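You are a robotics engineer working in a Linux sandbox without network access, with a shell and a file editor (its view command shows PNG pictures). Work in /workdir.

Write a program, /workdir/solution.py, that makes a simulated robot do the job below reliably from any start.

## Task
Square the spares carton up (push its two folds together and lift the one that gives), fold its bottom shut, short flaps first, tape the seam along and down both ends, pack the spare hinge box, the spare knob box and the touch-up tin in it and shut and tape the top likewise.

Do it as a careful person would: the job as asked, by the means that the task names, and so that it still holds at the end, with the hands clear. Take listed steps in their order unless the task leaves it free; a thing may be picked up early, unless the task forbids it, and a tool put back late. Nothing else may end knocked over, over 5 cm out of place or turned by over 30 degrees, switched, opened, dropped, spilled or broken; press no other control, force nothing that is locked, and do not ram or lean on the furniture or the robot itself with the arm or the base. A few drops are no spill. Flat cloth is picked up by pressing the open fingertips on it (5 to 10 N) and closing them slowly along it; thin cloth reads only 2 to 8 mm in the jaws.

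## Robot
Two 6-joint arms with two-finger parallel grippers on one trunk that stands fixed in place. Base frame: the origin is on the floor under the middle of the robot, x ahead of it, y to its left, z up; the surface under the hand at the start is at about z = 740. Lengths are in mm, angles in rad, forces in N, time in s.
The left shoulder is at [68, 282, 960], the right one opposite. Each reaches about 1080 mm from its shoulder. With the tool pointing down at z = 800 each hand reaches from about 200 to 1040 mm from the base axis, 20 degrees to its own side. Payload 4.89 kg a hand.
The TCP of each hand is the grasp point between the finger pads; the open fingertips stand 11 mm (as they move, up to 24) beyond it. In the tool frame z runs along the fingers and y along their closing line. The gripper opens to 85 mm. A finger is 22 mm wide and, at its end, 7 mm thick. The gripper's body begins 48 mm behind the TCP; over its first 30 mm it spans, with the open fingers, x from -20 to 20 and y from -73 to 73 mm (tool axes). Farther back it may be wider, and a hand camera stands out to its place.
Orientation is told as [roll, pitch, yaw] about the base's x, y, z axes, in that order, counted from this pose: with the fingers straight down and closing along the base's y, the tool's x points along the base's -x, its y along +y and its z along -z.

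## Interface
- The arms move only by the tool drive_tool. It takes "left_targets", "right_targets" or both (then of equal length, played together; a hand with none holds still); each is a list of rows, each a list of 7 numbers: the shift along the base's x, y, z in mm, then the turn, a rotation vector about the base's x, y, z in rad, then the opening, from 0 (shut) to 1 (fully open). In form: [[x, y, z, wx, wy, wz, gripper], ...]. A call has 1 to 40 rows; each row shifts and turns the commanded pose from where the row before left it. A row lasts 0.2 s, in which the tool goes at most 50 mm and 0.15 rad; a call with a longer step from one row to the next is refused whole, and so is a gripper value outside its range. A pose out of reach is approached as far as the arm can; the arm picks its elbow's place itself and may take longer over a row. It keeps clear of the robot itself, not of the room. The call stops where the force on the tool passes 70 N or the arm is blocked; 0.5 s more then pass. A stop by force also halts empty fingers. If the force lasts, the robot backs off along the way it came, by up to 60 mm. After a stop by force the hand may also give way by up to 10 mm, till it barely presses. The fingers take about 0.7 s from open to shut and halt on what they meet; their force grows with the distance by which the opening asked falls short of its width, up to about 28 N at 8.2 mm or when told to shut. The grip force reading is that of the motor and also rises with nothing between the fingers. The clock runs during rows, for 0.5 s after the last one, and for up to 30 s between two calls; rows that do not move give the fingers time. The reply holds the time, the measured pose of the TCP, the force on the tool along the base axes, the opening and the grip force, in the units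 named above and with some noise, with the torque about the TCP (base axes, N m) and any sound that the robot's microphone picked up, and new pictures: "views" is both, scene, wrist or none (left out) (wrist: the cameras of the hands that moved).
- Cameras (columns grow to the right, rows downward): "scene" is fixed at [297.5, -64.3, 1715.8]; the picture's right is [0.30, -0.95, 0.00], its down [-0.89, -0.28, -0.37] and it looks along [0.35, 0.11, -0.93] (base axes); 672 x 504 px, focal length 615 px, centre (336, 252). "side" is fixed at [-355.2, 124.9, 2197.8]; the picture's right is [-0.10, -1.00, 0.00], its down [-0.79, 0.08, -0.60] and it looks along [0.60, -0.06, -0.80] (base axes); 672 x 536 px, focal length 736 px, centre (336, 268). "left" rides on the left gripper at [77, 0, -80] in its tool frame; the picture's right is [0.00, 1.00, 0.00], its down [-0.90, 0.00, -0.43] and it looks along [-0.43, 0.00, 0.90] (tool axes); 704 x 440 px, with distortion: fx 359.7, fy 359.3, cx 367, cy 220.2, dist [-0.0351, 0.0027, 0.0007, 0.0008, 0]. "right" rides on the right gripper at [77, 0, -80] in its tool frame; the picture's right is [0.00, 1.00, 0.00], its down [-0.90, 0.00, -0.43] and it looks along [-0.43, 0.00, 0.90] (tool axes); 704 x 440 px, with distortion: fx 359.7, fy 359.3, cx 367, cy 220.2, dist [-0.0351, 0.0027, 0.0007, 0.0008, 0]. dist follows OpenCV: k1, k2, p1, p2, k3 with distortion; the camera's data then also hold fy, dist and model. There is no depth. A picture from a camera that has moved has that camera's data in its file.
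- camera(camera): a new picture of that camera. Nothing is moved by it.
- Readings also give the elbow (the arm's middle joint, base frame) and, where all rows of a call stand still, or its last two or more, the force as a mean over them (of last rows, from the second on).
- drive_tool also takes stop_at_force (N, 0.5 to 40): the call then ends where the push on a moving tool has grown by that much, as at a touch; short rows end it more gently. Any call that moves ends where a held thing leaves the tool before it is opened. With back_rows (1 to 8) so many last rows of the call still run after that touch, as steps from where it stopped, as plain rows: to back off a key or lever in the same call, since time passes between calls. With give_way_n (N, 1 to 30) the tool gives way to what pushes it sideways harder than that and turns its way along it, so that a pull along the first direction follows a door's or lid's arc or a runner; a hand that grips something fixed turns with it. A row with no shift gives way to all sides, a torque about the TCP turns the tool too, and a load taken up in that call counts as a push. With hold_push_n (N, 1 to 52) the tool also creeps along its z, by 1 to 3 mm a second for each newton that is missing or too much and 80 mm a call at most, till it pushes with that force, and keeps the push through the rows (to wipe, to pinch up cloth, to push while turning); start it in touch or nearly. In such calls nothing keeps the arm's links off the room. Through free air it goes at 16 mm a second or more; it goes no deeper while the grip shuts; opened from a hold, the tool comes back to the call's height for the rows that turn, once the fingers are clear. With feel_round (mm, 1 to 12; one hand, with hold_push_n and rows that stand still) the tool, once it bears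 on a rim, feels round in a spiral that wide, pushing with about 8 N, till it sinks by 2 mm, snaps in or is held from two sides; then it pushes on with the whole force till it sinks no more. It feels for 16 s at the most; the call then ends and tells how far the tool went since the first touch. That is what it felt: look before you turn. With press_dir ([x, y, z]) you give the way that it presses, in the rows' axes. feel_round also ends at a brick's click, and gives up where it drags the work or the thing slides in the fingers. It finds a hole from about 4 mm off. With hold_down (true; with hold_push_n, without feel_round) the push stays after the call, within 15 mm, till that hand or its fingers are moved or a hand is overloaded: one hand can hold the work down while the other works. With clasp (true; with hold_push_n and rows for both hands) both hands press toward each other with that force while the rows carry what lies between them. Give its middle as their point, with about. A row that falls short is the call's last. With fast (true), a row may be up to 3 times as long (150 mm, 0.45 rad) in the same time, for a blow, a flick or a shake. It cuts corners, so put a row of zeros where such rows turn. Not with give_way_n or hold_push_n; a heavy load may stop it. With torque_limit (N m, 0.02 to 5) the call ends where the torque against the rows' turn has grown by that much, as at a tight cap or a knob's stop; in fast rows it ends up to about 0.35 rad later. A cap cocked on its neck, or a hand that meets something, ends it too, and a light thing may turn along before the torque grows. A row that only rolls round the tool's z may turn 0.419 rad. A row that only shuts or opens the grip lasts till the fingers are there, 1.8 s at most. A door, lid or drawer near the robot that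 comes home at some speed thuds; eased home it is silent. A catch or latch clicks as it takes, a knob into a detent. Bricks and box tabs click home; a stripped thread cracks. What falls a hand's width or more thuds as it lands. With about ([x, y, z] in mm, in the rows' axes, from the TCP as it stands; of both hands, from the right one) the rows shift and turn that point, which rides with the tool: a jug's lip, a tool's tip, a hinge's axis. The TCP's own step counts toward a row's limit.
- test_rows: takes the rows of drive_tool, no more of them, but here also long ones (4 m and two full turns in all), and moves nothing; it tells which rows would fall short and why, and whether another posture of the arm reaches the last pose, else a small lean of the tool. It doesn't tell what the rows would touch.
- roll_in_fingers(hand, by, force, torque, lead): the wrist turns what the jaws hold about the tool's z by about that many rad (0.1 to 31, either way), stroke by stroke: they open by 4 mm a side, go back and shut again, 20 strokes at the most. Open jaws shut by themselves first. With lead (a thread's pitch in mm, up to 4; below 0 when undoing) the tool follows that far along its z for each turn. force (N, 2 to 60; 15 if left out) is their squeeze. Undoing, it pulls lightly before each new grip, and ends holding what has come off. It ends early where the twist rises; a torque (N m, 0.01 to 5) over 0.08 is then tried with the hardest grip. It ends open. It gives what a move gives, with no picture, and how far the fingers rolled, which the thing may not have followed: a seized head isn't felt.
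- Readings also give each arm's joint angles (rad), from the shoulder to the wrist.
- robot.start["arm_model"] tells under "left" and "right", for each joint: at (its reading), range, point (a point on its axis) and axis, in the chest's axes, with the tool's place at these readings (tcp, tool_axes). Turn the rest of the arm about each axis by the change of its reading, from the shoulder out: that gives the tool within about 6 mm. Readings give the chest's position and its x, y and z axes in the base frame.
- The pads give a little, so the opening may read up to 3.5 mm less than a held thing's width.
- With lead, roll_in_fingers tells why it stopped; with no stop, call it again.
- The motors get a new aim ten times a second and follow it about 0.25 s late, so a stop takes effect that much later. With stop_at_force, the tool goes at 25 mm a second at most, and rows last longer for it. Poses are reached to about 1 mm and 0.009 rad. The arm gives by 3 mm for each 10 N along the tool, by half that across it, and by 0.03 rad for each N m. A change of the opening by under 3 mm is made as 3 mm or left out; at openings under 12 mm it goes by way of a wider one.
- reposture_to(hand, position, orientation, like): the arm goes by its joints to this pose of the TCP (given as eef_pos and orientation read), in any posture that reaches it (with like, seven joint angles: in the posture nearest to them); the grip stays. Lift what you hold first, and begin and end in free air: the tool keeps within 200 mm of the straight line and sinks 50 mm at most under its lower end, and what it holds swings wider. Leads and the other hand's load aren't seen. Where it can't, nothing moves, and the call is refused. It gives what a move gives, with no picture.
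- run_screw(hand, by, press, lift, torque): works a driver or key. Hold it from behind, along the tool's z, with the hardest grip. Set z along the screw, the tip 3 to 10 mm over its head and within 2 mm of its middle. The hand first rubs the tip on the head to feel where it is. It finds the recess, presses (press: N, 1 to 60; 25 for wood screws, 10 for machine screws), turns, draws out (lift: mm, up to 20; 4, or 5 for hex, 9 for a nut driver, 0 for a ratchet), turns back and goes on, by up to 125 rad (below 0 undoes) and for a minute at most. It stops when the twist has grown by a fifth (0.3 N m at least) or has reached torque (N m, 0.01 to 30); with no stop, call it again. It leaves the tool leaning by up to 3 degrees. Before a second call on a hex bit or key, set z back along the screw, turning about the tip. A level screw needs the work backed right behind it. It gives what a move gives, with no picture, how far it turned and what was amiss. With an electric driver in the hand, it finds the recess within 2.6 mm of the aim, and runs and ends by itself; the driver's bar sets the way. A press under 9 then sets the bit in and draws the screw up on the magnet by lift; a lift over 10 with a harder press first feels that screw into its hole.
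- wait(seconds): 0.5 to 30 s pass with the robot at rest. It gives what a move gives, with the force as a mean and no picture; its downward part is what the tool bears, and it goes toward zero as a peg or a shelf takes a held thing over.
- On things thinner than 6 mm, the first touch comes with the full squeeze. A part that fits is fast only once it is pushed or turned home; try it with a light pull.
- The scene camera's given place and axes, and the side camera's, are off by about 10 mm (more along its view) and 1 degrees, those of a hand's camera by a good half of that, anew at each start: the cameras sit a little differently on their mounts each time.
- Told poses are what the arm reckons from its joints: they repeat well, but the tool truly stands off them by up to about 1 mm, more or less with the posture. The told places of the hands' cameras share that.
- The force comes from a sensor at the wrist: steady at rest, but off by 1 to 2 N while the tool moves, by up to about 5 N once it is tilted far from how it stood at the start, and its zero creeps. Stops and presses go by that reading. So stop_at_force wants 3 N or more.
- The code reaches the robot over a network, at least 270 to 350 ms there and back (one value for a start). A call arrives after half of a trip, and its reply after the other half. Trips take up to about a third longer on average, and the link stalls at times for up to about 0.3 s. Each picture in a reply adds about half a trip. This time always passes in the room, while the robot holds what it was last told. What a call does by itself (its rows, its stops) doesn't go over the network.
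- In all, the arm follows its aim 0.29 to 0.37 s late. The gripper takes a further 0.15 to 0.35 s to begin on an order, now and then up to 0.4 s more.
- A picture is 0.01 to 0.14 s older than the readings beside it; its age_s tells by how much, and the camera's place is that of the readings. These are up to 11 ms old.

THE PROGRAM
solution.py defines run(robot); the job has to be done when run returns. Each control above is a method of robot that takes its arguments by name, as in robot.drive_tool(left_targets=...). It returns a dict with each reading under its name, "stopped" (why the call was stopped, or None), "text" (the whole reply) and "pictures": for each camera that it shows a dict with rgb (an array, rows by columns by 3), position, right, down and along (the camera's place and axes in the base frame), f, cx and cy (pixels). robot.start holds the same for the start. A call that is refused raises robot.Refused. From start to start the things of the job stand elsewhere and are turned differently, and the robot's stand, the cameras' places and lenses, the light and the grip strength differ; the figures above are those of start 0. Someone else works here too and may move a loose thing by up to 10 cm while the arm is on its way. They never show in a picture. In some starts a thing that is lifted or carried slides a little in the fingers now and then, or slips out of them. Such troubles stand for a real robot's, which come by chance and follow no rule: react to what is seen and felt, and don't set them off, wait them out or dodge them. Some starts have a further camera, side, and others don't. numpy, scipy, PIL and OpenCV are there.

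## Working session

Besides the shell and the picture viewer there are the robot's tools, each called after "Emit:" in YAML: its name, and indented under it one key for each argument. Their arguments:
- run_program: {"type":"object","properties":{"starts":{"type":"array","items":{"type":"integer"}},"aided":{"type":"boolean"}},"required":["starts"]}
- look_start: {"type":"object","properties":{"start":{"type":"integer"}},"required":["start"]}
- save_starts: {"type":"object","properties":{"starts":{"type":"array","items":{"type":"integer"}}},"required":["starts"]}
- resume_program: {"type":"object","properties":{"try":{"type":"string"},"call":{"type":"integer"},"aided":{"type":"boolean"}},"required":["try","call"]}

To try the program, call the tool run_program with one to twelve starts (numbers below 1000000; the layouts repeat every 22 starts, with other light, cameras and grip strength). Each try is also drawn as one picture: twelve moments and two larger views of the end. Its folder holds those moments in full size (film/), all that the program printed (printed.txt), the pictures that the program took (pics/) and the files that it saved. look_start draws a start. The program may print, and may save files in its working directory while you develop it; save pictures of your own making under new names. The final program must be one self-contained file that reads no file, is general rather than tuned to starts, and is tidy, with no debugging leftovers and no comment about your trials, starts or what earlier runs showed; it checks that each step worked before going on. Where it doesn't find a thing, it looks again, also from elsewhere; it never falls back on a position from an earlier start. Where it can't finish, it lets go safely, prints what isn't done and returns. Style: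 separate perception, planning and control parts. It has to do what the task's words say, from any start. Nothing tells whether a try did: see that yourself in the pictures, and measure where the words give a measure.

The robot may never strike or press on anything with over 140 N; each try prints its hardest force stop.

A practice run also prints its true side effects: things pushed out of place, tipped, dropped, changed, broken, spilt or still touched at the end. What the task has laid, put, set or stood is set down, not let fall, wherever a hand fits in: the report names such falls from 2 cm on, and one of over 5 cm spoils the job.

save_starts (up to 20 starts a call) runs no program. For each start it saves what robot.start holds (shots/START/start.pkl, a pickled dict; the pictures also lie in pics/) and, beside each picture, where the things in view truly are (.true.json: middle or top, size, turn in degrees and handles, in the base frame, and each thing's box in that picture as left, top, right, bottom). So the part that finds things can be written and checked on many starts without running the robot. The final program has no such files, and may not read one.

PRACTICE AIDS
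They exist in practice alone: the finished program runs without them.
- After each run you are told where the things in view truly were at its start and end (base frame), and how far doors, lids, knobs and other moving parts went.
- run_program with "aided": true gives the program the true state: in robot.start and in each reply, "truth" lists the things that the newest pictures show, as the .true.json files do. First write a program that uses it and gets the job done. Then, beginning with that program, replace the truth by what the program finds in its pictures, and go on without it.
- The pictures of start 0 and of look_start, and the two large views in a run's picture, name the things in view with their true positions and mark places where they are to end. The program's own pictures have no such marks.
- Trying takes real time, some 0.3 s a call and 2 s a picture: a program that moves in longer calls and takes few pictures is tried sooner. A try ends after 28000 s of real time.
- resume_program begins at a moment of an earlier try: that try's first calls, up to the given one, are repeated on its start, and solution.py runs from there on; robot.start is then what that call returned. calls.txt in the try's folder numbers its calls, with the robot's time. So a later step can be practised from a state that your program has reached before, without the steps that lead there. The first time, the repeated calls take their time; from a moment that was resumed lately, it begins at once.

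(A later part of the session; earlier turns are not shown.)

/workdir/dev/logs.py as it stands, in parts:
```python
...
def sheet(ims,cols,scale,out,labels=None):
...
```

View /workdir/v/a.png

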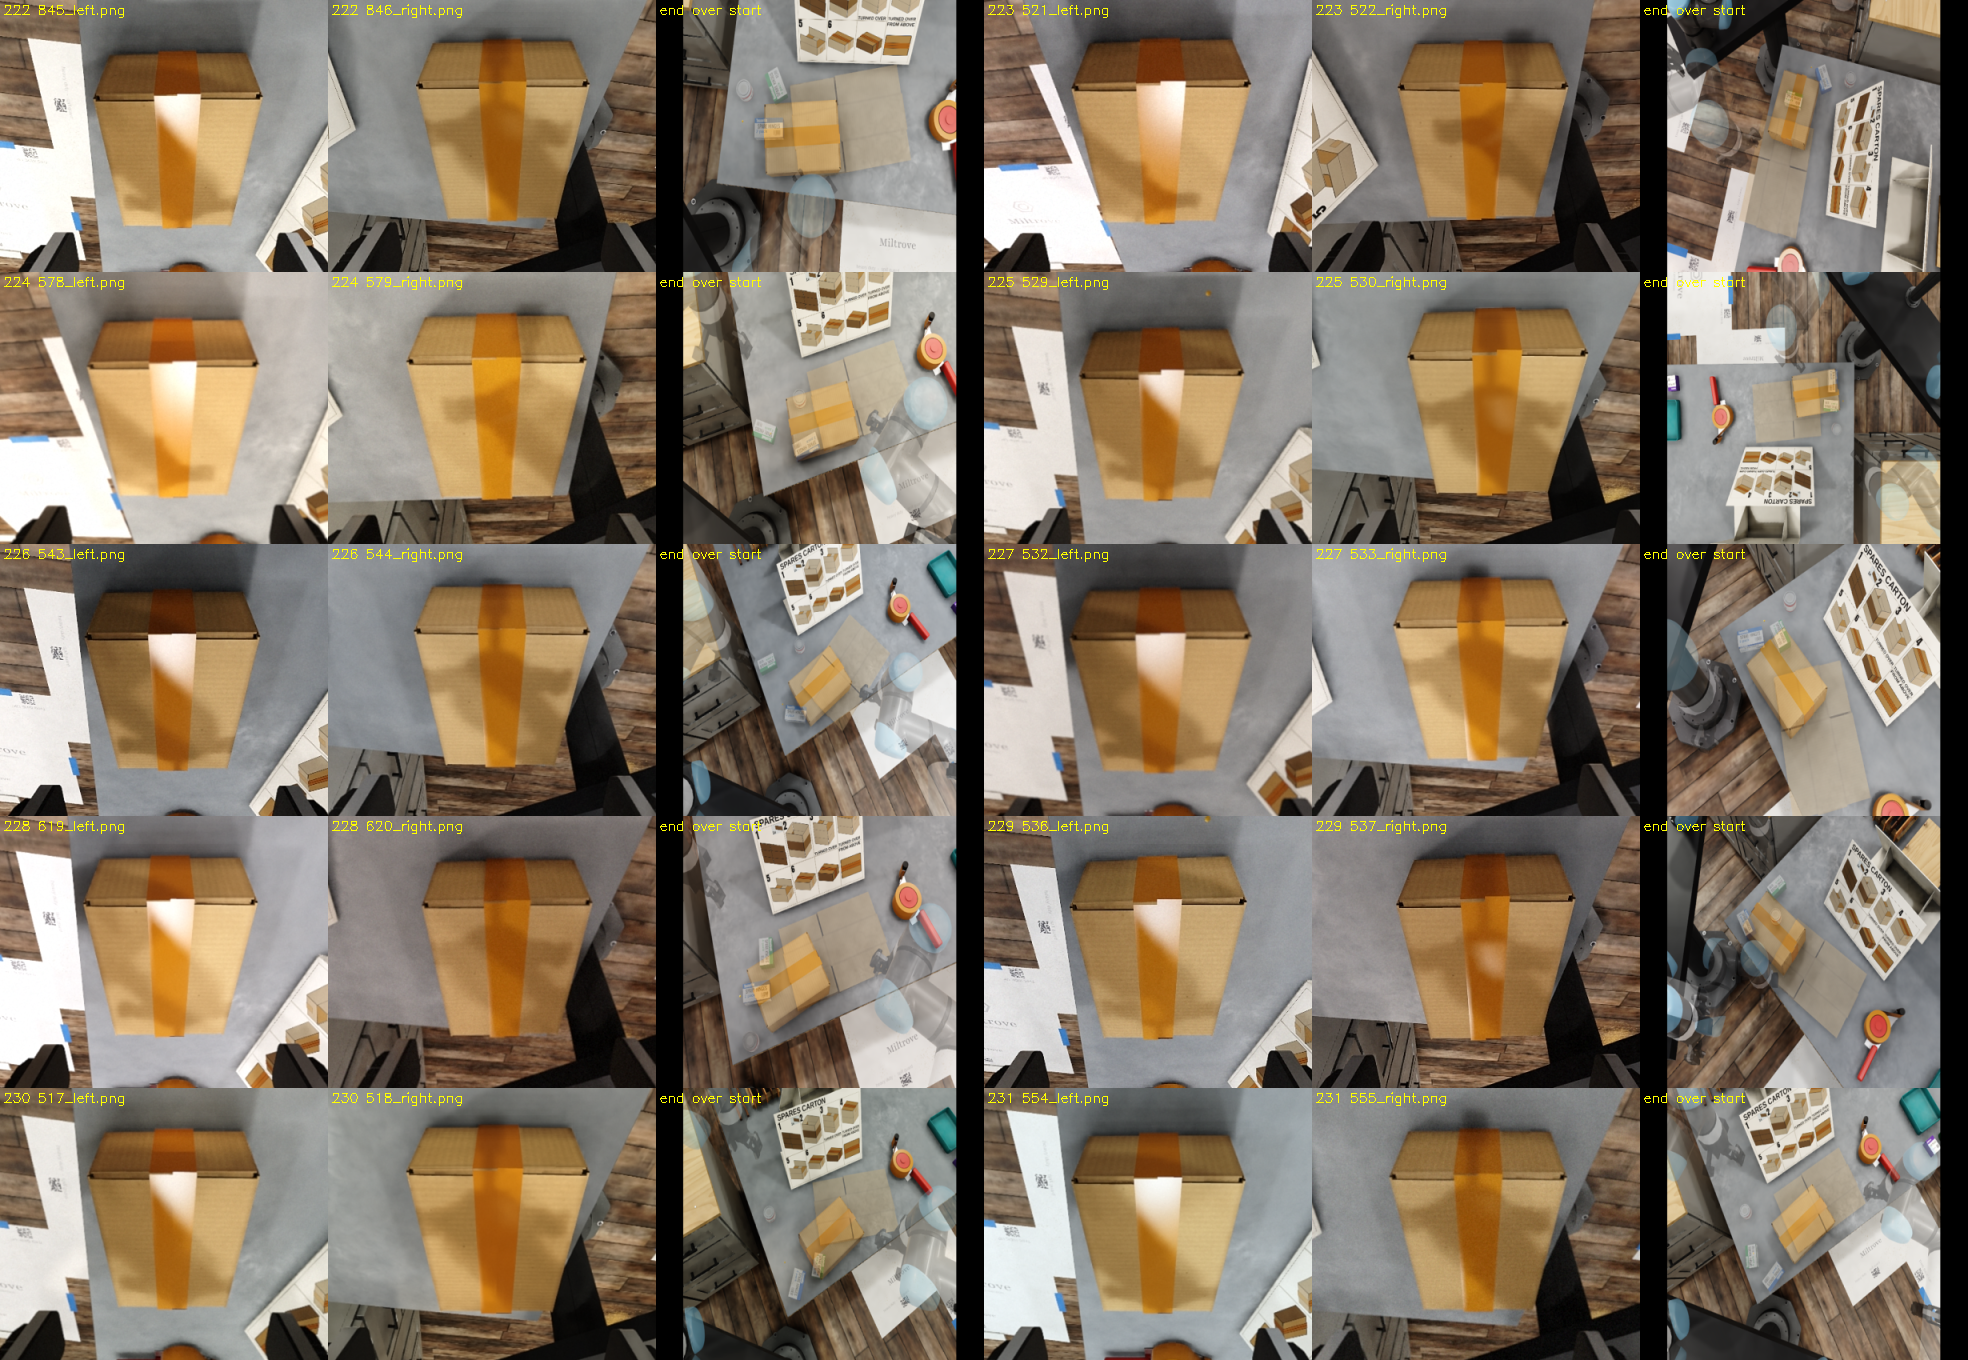

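View /workdir/v/bottoms.png

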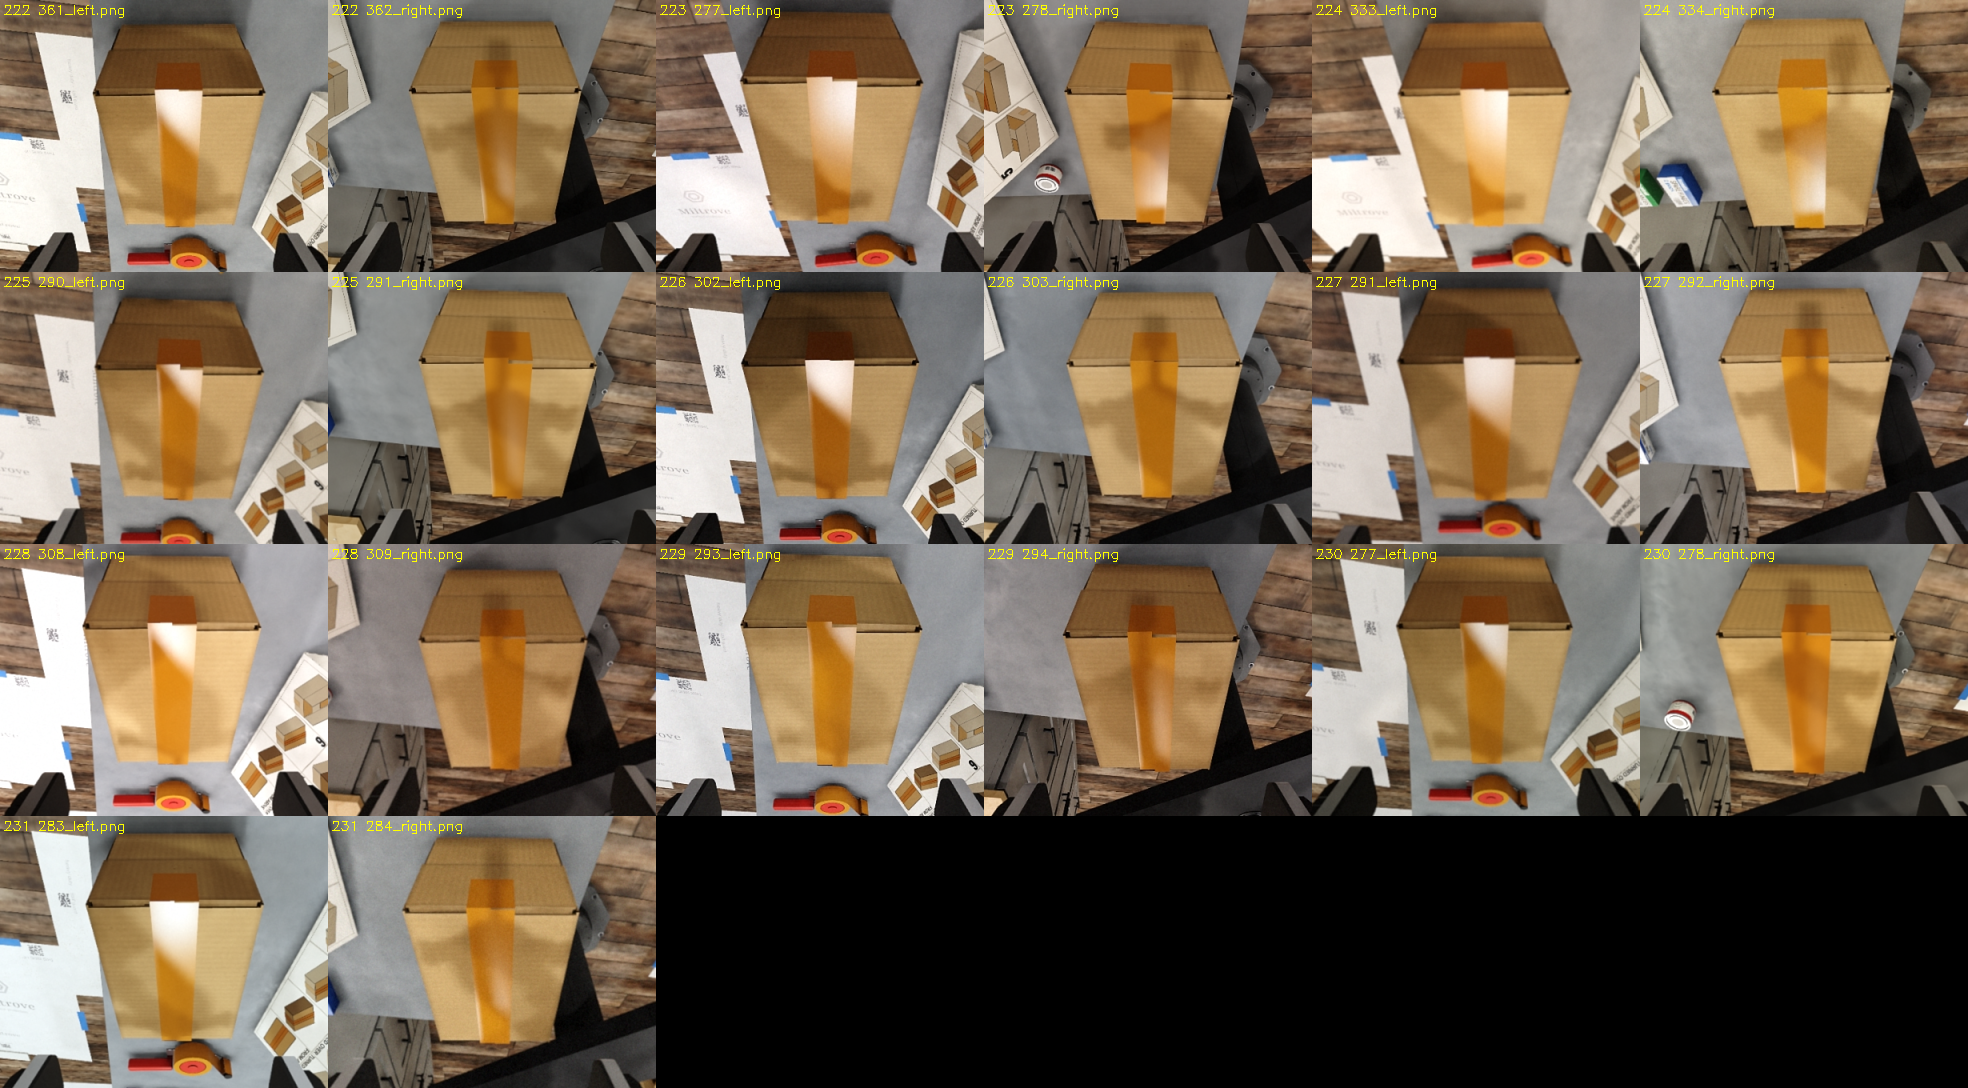

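View /workdir/runs/054_start222/film.png

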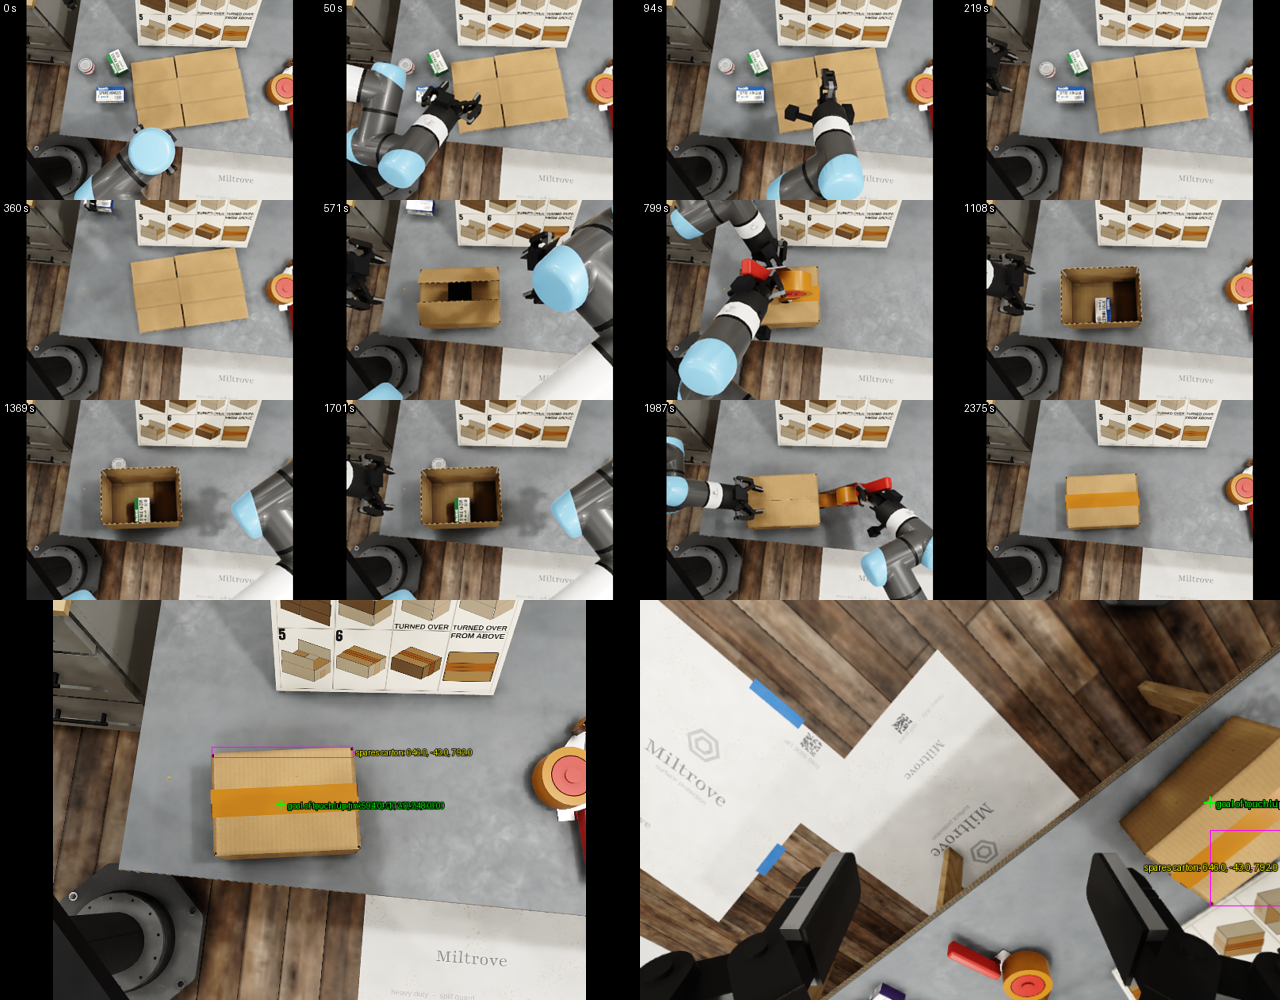

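```bash
cd /workdir && ls runs/054_start222; head -5 runs/054_start222/calls.txt | cut -c1-250; grep -n -i "left the\|leaves\|thud\|slip" runs/054_start222/calls.txt | cut -c1-260 | head -20; ls runs/054_start222/pics/*.png | xargs -n1 basename | sort -n | tr '\n' ' '; echo; cat dev/logs.py; grep -n "not found lying flat" -B45 -A12 solution.py | sed -n 1,140p
```

```text
calls.txt
film
film.png
pics
printed.txt
solution.py
1 1.7 s drive_tool
2 5.8 s drive_tool
3 6.1 s camera
4 13.1 s drive_tool
5 13.4 s camera
000_left.png 000_right.png 000_scene.png 000_side.png 004_scene.png 007_left.png 009_left.png 012_left.png 015_left.png 018_left.png 020_left.png 023_left.png 026_left.png 028_left.png 031_left.png 036_right.png 038_right.png 041_right.png 044_right.png 046_right.png 049_right.png 053_left.png 062_left.png 065_left.png 067_left.png 069_left.png 072_left.png 074_left.png 078_left.png 080_left.png 083_left.png 085_left.png 088_left.png 090_left.png 093_left.png 105_left.png 108_left.png 120_left.png 123_left.png 131_left.png 133_left.png 135_left.png 137_left.png 140_left.png 152_left.png 154_left.png 164_left.png 183_left.png 184_right.png 197_left.png 198_right.png 211_left.png 212_right.png 227_left.png 228_right.png 231_right.png 238_left.png 241_right.png 243_right.png 245_right.png 247_right.png 250_left.png 251_right.png 254_right.png 259_left.png 267_right.png 271_right.png 350_right.png 359_right.png 361_left.png 362_right.png 376_left.png 377_right.png 389_left.png 390_right.png 403_left.png 404_right.png 417_left.png 418_right.png 422_left.png 435_left.png 438_left.png 439_right.png 443_left.png 456_left.png 459_left.png 460_right.png 464_left.png 473_left.png 475_left.png 477_left.png 479_left.png 481_left.png 484_left.png 486_left.png 488_left.png 490_left.png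 492_left.png 494_left.png 496_left.png 498_left.png 500_left.png 501_right.png 505_left.png 507_left.png 509_left.png 511_left.png 513_left.png 516_left.png 519_left.png 521_left.png 525_right.png 527_left.png 530_left.png 532_left.png 534_left.png 536_left.png 538_left.png 540_left.png 543_left.png 545_left.png 548_left.png 549_right.png 552_left.png 554_left.png 556_left.png 558_left.png 560_left.png 563_left.png 566_left.png 568_left.png 572_right.png 574_left.png 577_left.png 579_left.png 581_left.png 583_left.png 585_left.png 587_left.png 590_left.png 592_left.png 595_left.png 596_right.png 599_left.png 601_left.png 603_left.png 605_left.png 607_left.png 610_left.png 613_left.png 615_left.png 618_right.png 621_left.png 624_left.png 626_left.png 628_left.png 630_left.png 632_left.png 634_left.png 637_left.png 639_left.png 641_left.png 642_right.png 646_left.png 648_left.png 650_left.png 652_left.png 654_left.png 665_left.png 668_left.png 669_right.png 683_left.png 684_right.png 687_right.png 692_left.png 699_right.png 703_right.png 782_right.png 787_left.png 790_right.png 792_right.png 794_right.png 796_right.png 798_right.png 800_right.png 803_right.png 805_right.png 818_right.png 820_right.png 822_right.png 824_right.png 837_right.png 839_right.png 841_right.png 843_right.png 845_left.png 846_right.png 
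import pickle,glob,cv2,numpy as np
def loadlog(p):
    L=pickle.load(open(p,'rb'))
    for e in L: e['pic']['rgb']=cv2.imdecode(e['pic']['png'],1)[:,:,::-1].copy()
    return L
def sheet(ims,cols,scale,out,labels=None):
    ims=[cv2.resize(i,None,fx=scale,fy=scale,interpolation=cv2.INTER_AREA if scale<1 else cv2.INTER_LINEAR) for i in ims]; h=max(i.shape[0] for i in ims); w=max(i.shape[1] for i in ims)
    S=np.zeros((h*((len(ims)+cols-1)//cols),w*cols,3),np.uint8)
    for k,i in enumerate(ims):
        if i.ndim==2: i=np.dstack([i]*3)
        y,x=k//cols*h,k%cols*w; S[y:y+i.shape[0],x:x+i.shape[1]]=i[:,:,::-1]
        if labels: cv2.putText(S,str(labels[k]),(x+3,y+14),0,.45,(0,255,255),1)
    cv2.imwrite(out,S)
2424-
2425-        for point in guesses(self.lost[thing]):
2426-            for _ in range(3):
2427-                pose, score = self.fit_near(thing, point)
2428-                if score < BODY_SEEN / 2:
2429-                    break
2430-                if score >= BODY_SEEN and np.linalg.norm(focus(pose.p) - point) < 70:
2431-                    self.arms.blocks[thing], self.lost[thing] = thing_block(thing, pose), pose.p
2432-                    return pose
2433-                point = focus(pose.p)
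2434-        raise Trouble(f"the {thing.name} was not found")
2435-
2436-    def guesses(self, thing):
2437-        """Where a thing may be: where it was last, then wherever it seems to be from one lookout after another."""
2438-        if thing in self.places:
2439-            yield self.places[thing]
2440-        self.forget(thing)
2441-        for view in itertools.chain(*map(self.lookout_views, HANDS[::-1] if thing is GUN else HANDS)):
2442-            sighting = search(view, thing, self.table)
2443-            if sighting.score >= FAINT * SHAPES[thing].enough:
2444-                yield sighting.site
2445-
2446-    def approach(self, thing, hover):
2447-        """Takes the hand to the pose hover(site) at a thing and looks, until the thing is where the hand expects it.
2448-
2449-        hover gives None for a site that is out of reach.
2450-        """
2451-        hand, last = thing.hand, self.places.get(thing)
2452-        self.arms.rest(other_hand(hand))
2453-        for site in self.guesses(thing):
2454-            for _ in range(4):
2455-                self.note(thing, site)
2456-                pose = hover(site)
2457-                if pose is None or pose_clearance({hand: pose}, self.blocks_but(thing)) < TIGHT:
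2458-                    break
2459-                self.arms.travel({hand: pose})
2460-                site = self.look_closely(thing, site)
2461-                wanted = site and hover(site)
2462-                if wanted is None:
2463-                    break
2464-                if np.linalg.norm(wanted.p - pose.p) < 15 and np.linalg.norm(turn_between(pose.R, wanted.R)) < 0.15:
2465-                    return site
2466-        self.forget(thing)
2467-        if thing in BODIES:
2468-            self.lost[thing] = last and last.origin
2469:        raise Trouble(f"the {thing.name} was not found lying flat and free")
2470-
2471-    def look_closely(self, thing, near):
2472-        """The site of a thing that lies flat under its hand's camera, or None."""
2473-        site, score = locate([self.eyes.view(thing.hand)], SHAPES[thing], near, 110, SWINGS[thing])
2474-        if score < SHAPES[thing].enough:
2475-            return None
2476-        self.note(thing, site)
2477-        return site
2478-
2479-    def sees_packed(self, item):
2480-        """Whether the left hand's camera, from over the item's place in the carton, shows it standing there."""
2481-        place, foot = packing_place(self.places[CARTON], item)
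```

```bash
cd /workdir && python3 - <<'E'
exec(open('/workdir/dev/logs.py').read())
d='/workdir/runs/054_start222/pics/'
names='464_left 473_left 484_left 494_left 496_left 498_left 500_left 505_left 507_left 509_left 511_left 513_left 519_left 527_left 545_left 548_left 552_left 554_left 595_left 599_left 639_left 641_left 646_left 648_left 650_left 652_left 654_left 665_left 668_left 669_right'.split()
sheet([cv2.imread(d+n+'.png')[:,:,::-1] for n in names],5,0.55,'/workdir/v/tin222.png',names)
E
sed -n 2330,2424p solution.py; sed -n 2479,2600p solution.py
```

```text
        for pose in calibration_poses(hand, self.table):
            if pose_clearance({hand: pose}, self.arms.blocks.values()) >= 20:
                self.arms.travel({hand: pose})
                yield self.eyes.view(hand)

    def views_all_round(self):
        """The lookouts' views, and oblique ones."""
        overhead, oblique = [], []
        for hand in HANDS:
            overhead += self.lookout_views(hand)
            oblique += self.oblique_views(hand)
        return overhead, oblique

    def find_table(self):
        """The table's near corner, roughly, from the first two cameras that agree on it."""
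        def views():
            yield self.eyes.view("scene")
            yield self.look_down("left", AHEAD.at(60, 60), 500, -X)
            self.arms.rest()
            yield from (self.eyes.view(camera) for camera in self.eyes.fixed_cameras[1:])
            yield self.look_down("right", AHEAD.at(160, 0), 500, Y)

        seen = []
        for view in views():
            sighting = locate([view], TABLE_SHAPE, AHEAD, 250, rad(12))
            if sighting.score >= TABLE_SHAPE.enough:
                if any(sighting.site.is_near(other, 60, 4) for other in seen):
                    return sighting.site
                seen.append(sighting.site)
        raise Trouble("the table's corner was not found")

    def survey(self):
        """Finds the table, calibrates the hands' cameras, and notes roughly where everything lies."""
        self.arms.move({hand: pose.moved(Z * max(0, 1150 - pose.p[2])) for hand, pose in self.arms.aim.items()})
        self.arms.rest()
        self.set_table(self.find_table())
        corner = self.look_down("left", self.table.at(60, 60), 500, -X)
        overhead, oblique = self.views_all_round()
        corner, *views = self.eyes.calibrate([corner] + overhead + oblique)
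        table, score = locate([corner], TABLE_SHAPE, self.table, 40, rad(3))
        if score < TABLE_SHAPE.enough:
            raise Trouble("the table's corner is not where it seemed to be")
        self.set_table(table)
        leaflet, score = locate(views, LEAFLET_SHAPE, table.shifted(450, 480), (80, 60), rad(10))
        if score >= LEAFLET_SHAPE.enough:
            self.arms.blocks.update(leaflet_blocks(leaflet, (6, 8)))
        for thing in (*ITEMS, GUN, CARTON):
            sighting = max((search(view, thing, self.table) for view in views[:len(overhead)]),
                           key=lambda sighting: sighting.score)
            if sighting.score >= FAINT * SHAPES[thing].enough:
                self.note(thing, sighting.site)
        for thing in BODIES.keys() - self.places.keys():
            self.lost[thing] = self.rough_place(thing, views)

    def rough_place(self, thing, views):
        """Where on the whole table a thing seems to lie, in whatever pose; or None."""
        pose, score = BodyFit(thing, views, self.boards_but(thing)).find(self.table.at(400, 300), 700)
        return pose.p if score >= BODY_SEEN / 2 else None

    def views_round(self, thing, point):
        """Views of a point from four sides; into the carton they are steep enough to show its floor."""
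        frame, (height, along, across) = self.table, (430, 170, 130) if thing is GUN else (290, 230, 200)
        if self.in_carton(point):
            frame, (height, along, across) = self.places[CARTON], (max(height, 320), 160, 85)
        views = []
        for aside in (frame.e1 * along, frame.e2 * across, -frame.e1 * along, -frame.e2 * across):
            with contextlib.suppress(Trouble):
                views.append(self.look_down(thing.hand, point, height, frame.e2, aside))
        return views

    def fit_near(self, thing, point):
        """The pose of a thing that best fits the views from round a point, and its score."""
        views = self.views_round(thing, point)
        pose, score = BodyFit(thing, views, self.boards_but(thing)).find(point, 300)
        if score < BODY_SEEN and thing is TIN and self.in_carton(point):  # there only its lid may show
            for view in views:
                lid = locate([view], SHAPES[TIN].lifted(BOARD), self.places[CARTON], (100, 65), 0)
                if lid.score >= max(score, SHAPES[TIN].enough):
                    pose, score = flat_pose(TIN, lid.site, BOARD), lid.score
        return pose, score

    def inspect(self, thing):
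        """The pose of a lost thing, looked for near where it was lost and then everywhere."""
        def focus(point, margin=0.0):
            return self.places[CARTON].at(0, 0, 20) if self.in_carton(point, margin) else point

        def guesses(point):
            if point is not None:
                point = Site(point, 0).at(0, 0, 20)
                yield focus(point, 60)
                yield point
            point = self.rough_place(thing, sum(self.views_all_round(), []))
            if point is not None:
                yield focus(point)

    def sees_packed(self, item):
        """Whether the left hand's camera, from over the item's place in the carton, shows it standing there."""
        place, foot = packing_place(self.places[CARTON], item)
        site, score = locate([self.eyes.view("left")], SHAPES[item].lifted(foot), place, 30, SWINGS[item])
        seen = score >= FAINT * SHAPES[item].enough
        return seen and is_packed(item, flat_pose(item, site, foot), self.places[CARTON])

    def gun_sits_well(self):
        """Whether the tape gun is in the right hand as it was gripped."""
        return roller_shift(self.eyes.view("right"), self.arms.pose("right"), GUN_GRIP) < 16

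    def end_views(self, site, form, higher, hands=HANDS):
        blocks = self.arms.blocks.values()
        self.arms.travel({hand: first_free(hand, end_view_poses(hand, site, form, higher), blocks) for hand in hands})
        return [self.eyes.view(hand) for hand in hands]

    def observe_carton(self, forms, hands=HANDS):
        """Looks at the opened carton from its ends: the form that it has of those given, its site, and the views."""
        if self.carton_look and self.carton_look[0] is self.arms.reply and self.carton_look[1][0] in forms:
            return self.carton_look[1]
        site, tallest = self.places[CARTON], max(forms, key=lambda form: form.top)
        for higher in (0, 90, 0):
            self.arms.blocks[CARTON] = carton_block(site, tallest)
            views = self.end_views(site, tallest, higher, hands)
            form, sighting = locate_carton(views, forms, site)
            if sighting.score >= CARTON_SEEN:
                expected, site = site, sighting.site
                self.places[CARTON], self.arms.blocks[CARTON] = site, carton_block(site, form)
                self.carton_form, self.carton_forms = form, forms
                if site.is_near(expected, 35, 10):
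                    self.carton_look = self.arms.reply, (form, site, views)
                    return form, site, views
        raise Trouble("the carton is not as it should be at this step")


# ======================================================================================
# The job: its steps
# ======================================================================================

ATTEMPTS = 5


class Job:
    """Each step first looks how far things have got, so that it can be begun again after trouble."""

    def __init__(self, robot):
        self.arms = Arms(robot)
        self.scout = Scout(self.arms, Eyes(robot))
        self.turning_site = self.taping_site = None
        self.held = None  # the thing in a hand
        self.gun_home = None
        self.gun_left_at = None  # where it was last seen at home; None while it is away
        self.staging = None  # the poses by which it was last turned upright
        self.carton_opened = False

    def steps(self):
        yield "look round", self.look_round
        for count in range(len(ITEMS)):
            yield "clear the working space", lambda count=count: self.park_items(count + 1)
        yield "square the carton up", self.square_carton
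        yield "stand it bottom up", lambda: self.roll_carton(TUBES, UPTURNED_OPEN)
        yield "fold its bottom shut", lambda: self.fold_flaps(UPTURNED_OPEN, UPTURNED_FOLDED)
        yield "tape its bottom", lambda: self.tape(UPTURNED_FOLDED, UPTURNED_SHUT)
        yield "turn it over", lambda: self.roll_carton((UPTURNED_SHUT,), ON_ITS_SIDE)
        yield "turn it over", lambda: self.roll_carton((ON_ITS_SIDE,), UPRIGHT_OPEN)
        for count, item in enumerate(ITEMS):
            yield f"pack the {item.name}", lambda count=count: self.pack_items(ITEMS[:count + 1])
        yield "fold its top shut", lambda: self.fold_flaps(UPRIGHT_OPEN, UPRIGHT_FOLDED)
        yield "tape its top", lambda: self.tape(UPRIGHT_FOLDED, UPRIGHT_SHUT)
        yield "take the hands clear", self.arms.rest

    def look_round(self):
        self.scout.survey()
        self.turning_site, self.taping_site = choose_sites(self.scout.table)

    def grasp_for(self, item, site):
        return choose_grasp(item, site, self.scout.blocks_but(item), self.arms.aim["left"])

    def lift(self, thing, pose, height):
        """Lifts the gripped thing, whose middle has this pose."""
        self.held, hand = thing, thing.hand
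        self.arms.loads[hand] = thing_balls(thing, self.arms.aim[hand].inverse().then(pose))
        self.scout.forget(thing)
        self.arms.shift(hand, Z * height, step=20)

    def take(self, item):
        def hover(site):
            return item_grasp_pose(self.grasp_for(item, site)[0], item, HOVER).opened(item_opening(item))

        place, _ = self.grasp_for(item, self.scout.approach(item, hover))
        try:
            grip_item(self.arms, item, place)
        except Trouble:
            self.scout.lose(item, place.origin)
            raise
        self.lift(item, flat_pose(item, place), CARRY_HEIGHT)

    def park_held_item(self):
        item, table = self.held, self.scout.table
        place = parking_place(table, item, self.scout.blocks_but(item))
        if not in_lane(table, self.arms.aim["left"].p):
            self.arms.carry("left", item_grasp_pose(table.shifted(PARKING_LANE, LANE_END, math.pi), item, CARRY_HEIGHT))
        put_item(self.arms, item, place)
        if not self.scout.look_closely(item, place):
            raise Trouble(f"the {item.name} does not stand where it was put")
        self.held = None

    def park_items(self, count):
        """Moves items out of the working space until so many are parked: those first that the hand has room to take."""
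        places, table = self.scout.places, self.scout.table
        for _ in ITEMS:
            waiting = {item: places[item] for item in ITEMS if not is_parked(table, places[item])}
            if len(ITEMS) - len(waiting) >= count:
                return
            self.take(max(waiting, key=lambda item: min(self.grasp_for(item, places[item])[1], 5)
                          - overpasses(table, item, waiting)))
            self.park_held_item()

    def square_carton(self):
        def hover(site):
            return first_free("left", overhead_poses("left", site.at(CARTON.middle, 0), 440, -site.e1),
                              self.arms.blocks.values())
```

View /workdir/v/tin222.png

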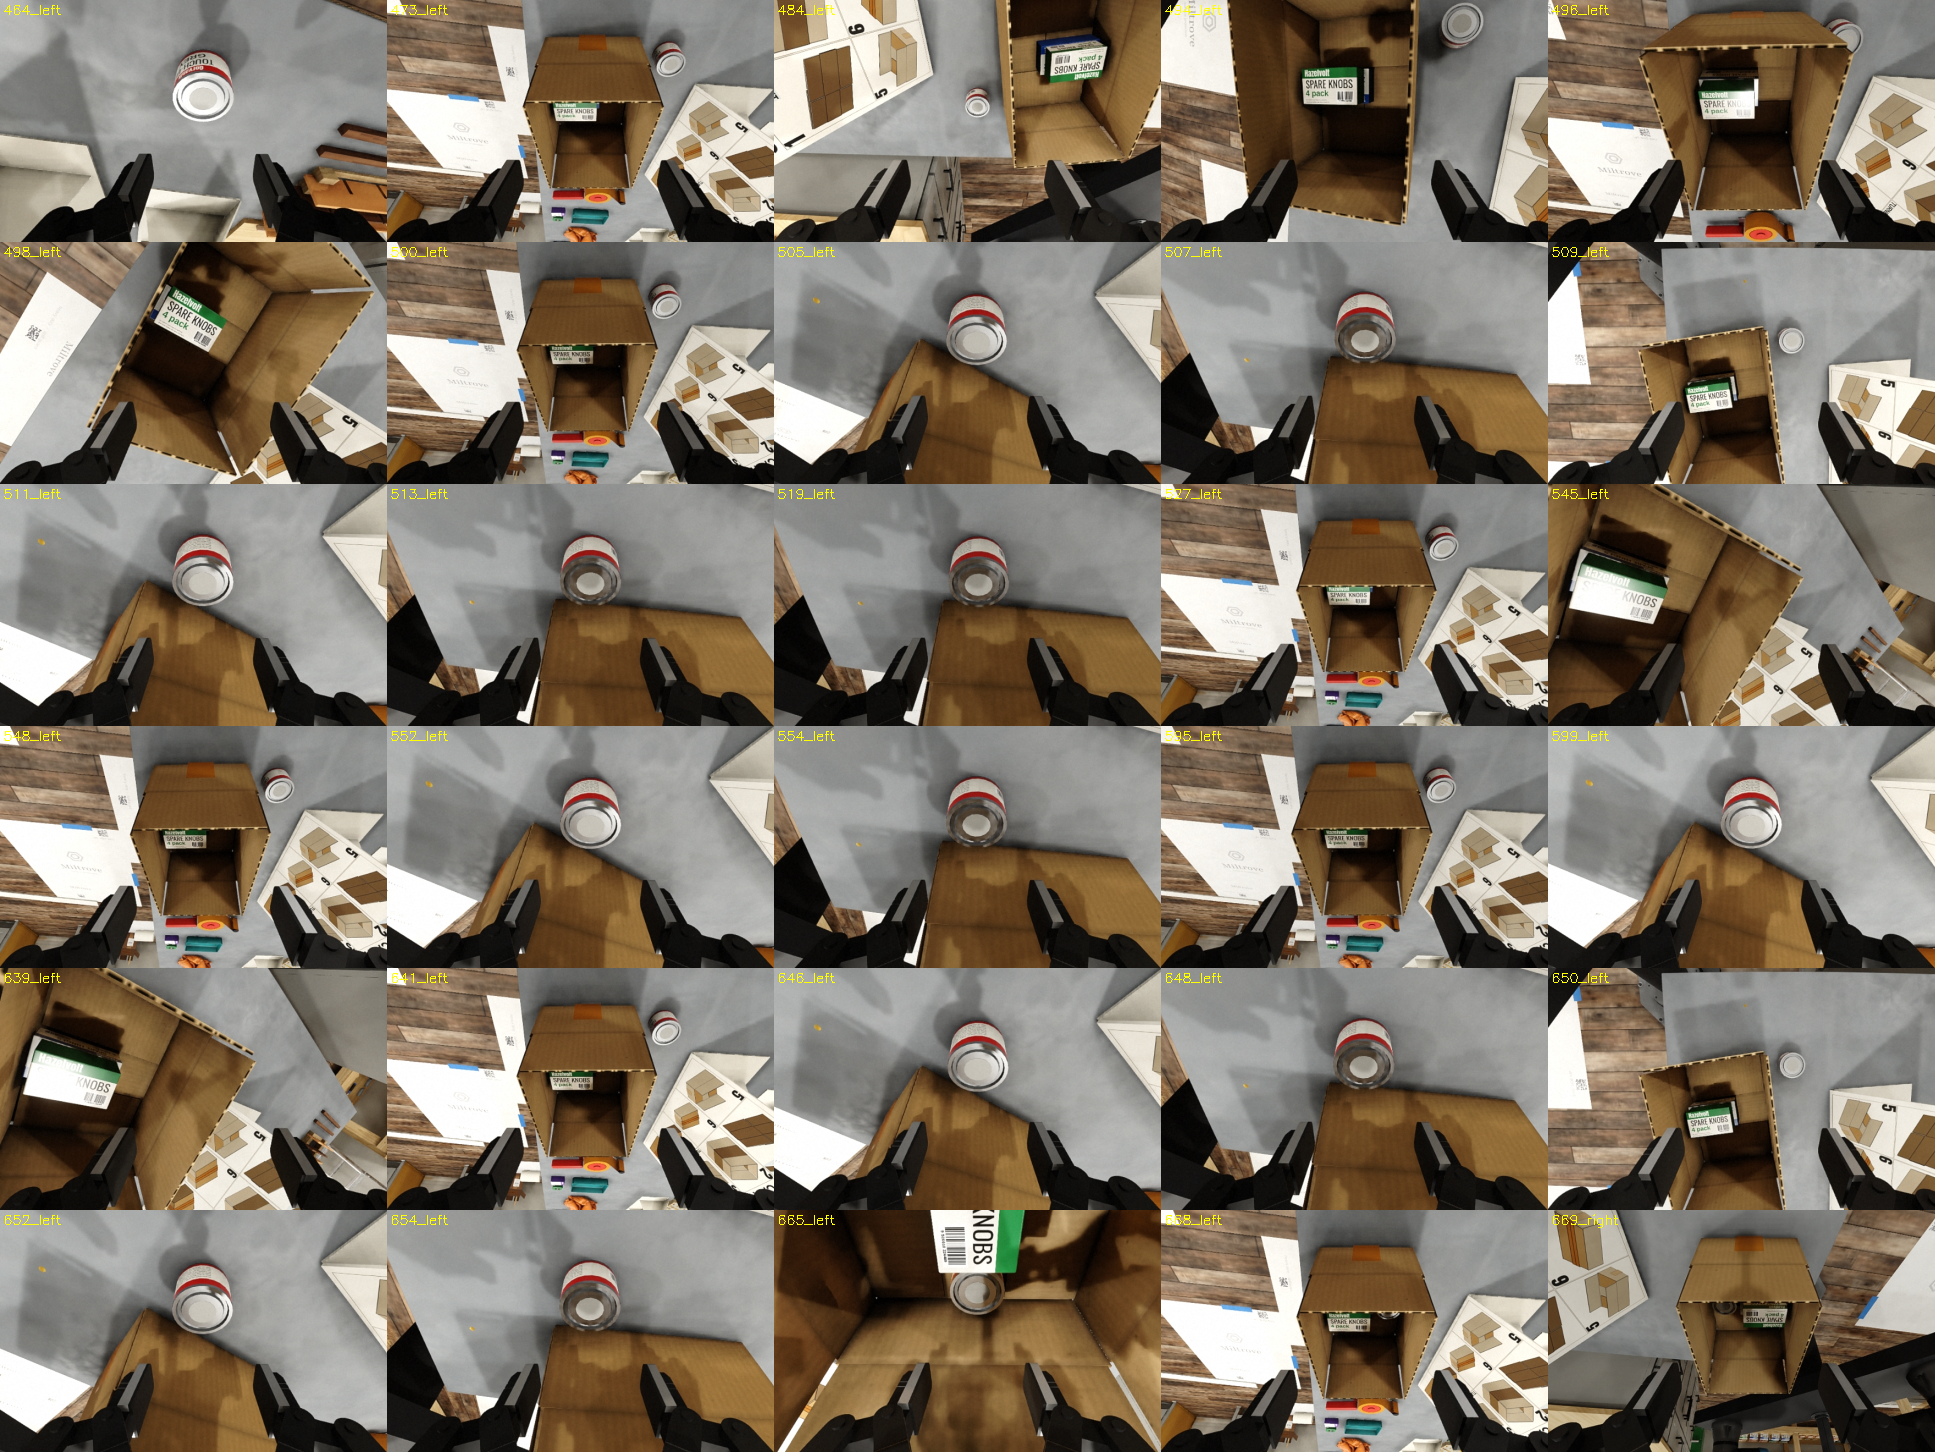

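```bash
cd /workdir && ls runs/054_start222/pics | grep -v png | head -5; cat runs/054_start222/pics/507_left.json; echo; grep -n "^class Eyes" -A75 solution.py; grep -n "^def locate(" -B2 -A60 solution.py; grep -n "^FAINT\|^SHAPES\|^SWINGS\|^def tin_shape\|^class Shape\|^BODY_SEEN" solution.py
```

```text
000_left.json
000_right.json
000_scene.json
000_side.json
004_scene.json
{"position": [664.3, 142.3, 909.1], "right": [0.8655, -0.501, -0.0039], "down": [-0.3546, -0.6181, 0.7016], "along": [-0.354, -0.6058, -0.7126], "f": 359.7, "cx": 367.0, "cy": 220.2, "fy": 359.3, "dist": [-0.0351, 0.0027, 0.0007, 0.0008, 0], "model": "radial", "age_s": 0.102}
403:class Eyes:
404-    """Takes pictures, and knows how the hands' cameras sit on their mounts."""
405-
406-    def __init__(self, robot):
407-        self.robot, self.errors = robot, {}
408-        self.fixed_cameras = [camera for camera in ("scene", "side") if camera in robot.start["pictures"]]
409-
410-    def view(self, camera):
411-        picture = self.robot.camera(camera=camera)["pictures"][camera]
412-        return View(camera, picture, self.errors.get(camera, np.zeros(6)))
413-
414-    def calibrate(self, views):
415-        """Learns the mounting errors from these views and returns them corrected."""
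416-        self.errors = mounting_errors(views)
417-        return [View(view.camera, view.picture, self.errors[view.camera]) for view in views]
418-
419-
420-# ======================================================================================
421-# Perception: finding things by their outlines
422-# ======================================================================================
423-
424-class Edge(NamedTuple):
425-    """Points along an edge in a thing's own frame, and the ways from them in which a tint falls off."""
426-    tint: str
427-    points: np.ndarray
428-    outward: np.ndarray
429-
430-
431-class Shape(NamedTuple):
432-    """A thing's edges, how coarsely it can be searched for, and the score from which it counts as seen."""
433-    edges: list
434-    grain: float
435-    enough: float
436-
437-    def seen_from(self, view, site):
438-        return self.edges
439-
440-    def lifted(self, height):
441-        return self._replace(edges=[edge._replace(points=edge.points + Z * height) for edge in self.edges])
442-
443-
444-CARTON_SEEN = 0.4  # the score from which the opened carton counts as seen
445-
446-
447-class Solid(NamedTuple):
448-    """A shape of card panels (four corners each), whose outline depends on where it is seen from."""
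449-    panels: np.ndarray
450-    grain: float = 9.0
451-
452-    def hides(self, eye, points):
453-        """Whether the lines of sight to these points meet a panel."""
454-        corner, a, b = (self.panels[:, 0], self.panels[:, 1] - self.panels[:, 0], self.panels[:, 3] - self.panels[:, 0])
455-        normal, rays = np.cross(a, b), points - eye
456-        share = ((corner - eye) * normal).sum(axis=1) / (rays @ normal.T + 1e-9)
457-        spots, inside = eye + rays[:, None] * share[..., None] - corner, True
458-        for side in (a, b):
459-            length = np.linalg.norm(side, axis=1)
460-            inside &= np.abs((spots * side).sum(axis=2) / length - length / 2) < length / 2 + 2
461-        return inside.any(axis=1)
462-
463-    def seen_from(self, view, site):
464-        eye, points, outward = site.local(view.position), [], []
465-        for panel in self.panels:
466-            for a, b in zip(panel, np.roll(panel, 1, axis=0)):
467-                across = unit(np.cross(b - a, a - eye))
468-                edge = line("card", a, b, across * np.sign(across @ (a - panel.mean(axis=0))),
469-                            round(np.linalg.norm(b - a) / 16))
470-                points.append(edge.points)
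471-                outward.append(edge.outward)
472-        points, outward = np.vstack(points), np.vstack(outward)
473-        keep = ~self.hides(eye, points + 4 * outward) & self.hides(eye, points - 4 * outward)
474-        keep &= view.sees(site.world(points))
475-        return [Edge("card", points[keep], outward[keep])] if keep.any() else []
476-
477-
478-def line(tint, a, b, outward, count):
564-
565-
566:def locate(views, shape, near, reach, swing):
567-    """The best place for a shape within reach (along e1, along e2) and swing (of yaw) of a site."""
568-    sights = [(view, edge) for view in views for edge in shape.seen_from(view, near)]
569-    if not sights:
570-        return Sighting(near, 0.0)
571-    size = max(np.linalg.norm(edge.points[:, :2], axis=1).max() for _, edge in sights)
572-
573-    def grid(extents, step):
574-        ranges = [np.linspace(-extent, extent, 2 * math.ceil(extent * scale / step) + 1)
575-                  for extent, scale in zip(extents, (1, 1, size))]
576-        return np.array(np.meshgrid(*ranges)).reshape(3, -1).T
577-
578-    places = grid((*np.broadcast_to(reach, 2), swing), 1.4 * shape.grain)
579-    places = places @ near.R.T + (*near.origin[:2], near.yaw)
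580-    scores, found = outline_scores(sights, places, shape.grain), []
581-    for _ in range(6):
582-        place = places[np.argmax(scores)]
583-        scores[np.linalg.norm((places - place) * (1, 1, size), axis=1) < 3 * shape.grain] = -1
584-        finest = min(shape.grain, max(1.0, 1.5 * min(pixel_size(*sight, place) for sight in sights)))
585-        for step in shape.grain * 0.6 ** np.arange(1, math.log(0.15 * finest / shape.grain, 0.6) + 1):
586-            nearby = place + grid((2 * step, 2 * step, 2 * step / size * (swing > 0)), step * 1.01)
587-            place = nearby[np.argmax(outline_scores(sights, nearby, max(finest, 1.3 * step), 0.4))]
588-        found.append((outline_scores(sights, place[None], min(shape.grain, 2 * finest))[0], tuple(place)))
589-    score, place = max(found)
590-    return Sighting(Site(place[:2], wrap(place[2])), float(score))
591-
592-
593-def search(view, thing, table):
594-    """The best place for a thing anywhere on the part of the table that a view from above shows."""
595-    sight = view.R[:, 2]
596-    middle = Site(view.position + sight * (TABLE_Z - view.position[2]) / sight[2], table.yaw)
597-    return locate([view], SHAPES[thing], middle, 300, SWINGS[thing])
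598-
599-
600-def locate_carton(views, forms, near):
601-    """The one of these forms that the views bear out best, and its sighting."""
602-    found = []
603-    for form in forms:
604-        shape = Solid(carton_panels(form))
605-        site = locate(views, shape, near, 120, rad(25)).site
606-        found.append((form, locate(views, shape, site, 1, 0.01)))
607-    return max(found, key=lambda entry: entry[1].score)
608-
609-
610-def bare_stretches(views, site, middle):
611-    """The names of the parts of the seam that show no tape: it is deeper in colour than card, or gleams white."""
612-    top, end, bare = middle + HALF_SHUT, LENGTH / 2 + BOARD, []
613-    parts = {"the right end": ((end, 0, top - 10), (end, 0, top - 48), X, 8),
614-             "the top": ((end - 5, 0, top), (5 - end, 0, top), Z, 24),
615-             "the left end": ((-end, 0, top - 10), (-end, 0, top - 48), -X, 8)}
616-    for name, part in parts.items():
617-        edge, depths = line("amber", *part), []
618-        for view in views:
619-            if (site.local(view.position) - edge.points[0]) @ edge.outward[0] > 0:
620-                points = site.world(edge.points[:, None] + np.outer([-12, -7, 7, 12, -42, -36, 36, 42], Y))
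621-                amber = view.sample(view.tint(edge.tint), points)
622-                depths.append(np.abs(amber[:, :4] - amber[:, 4:].mean(axis=1, keepdims=True)).mean(axis=1))
623-        depth = np.nan_to_num(depths or [[0.0]]).max(axis=0)
624-        if depth.min() < 0.08 or np.median(depth) < 0.17:
625-            bare.append(name)
626-    return bare
431:class Shape(NamedTuple):
519:SHAPES = {
531:FAINT = 0.75  # a sighting with this share of the needed score is worth a closer look
532:SWINGS = {HINGE_BOX: math.pi, KNOB_BOX: math.pi, TIN: 0.0, GUN: math.pi, CARTON: rad(70)}  # of the yaws to try
711:BODY_SEEN = 0.2  # the score from which a body counts as seen
```

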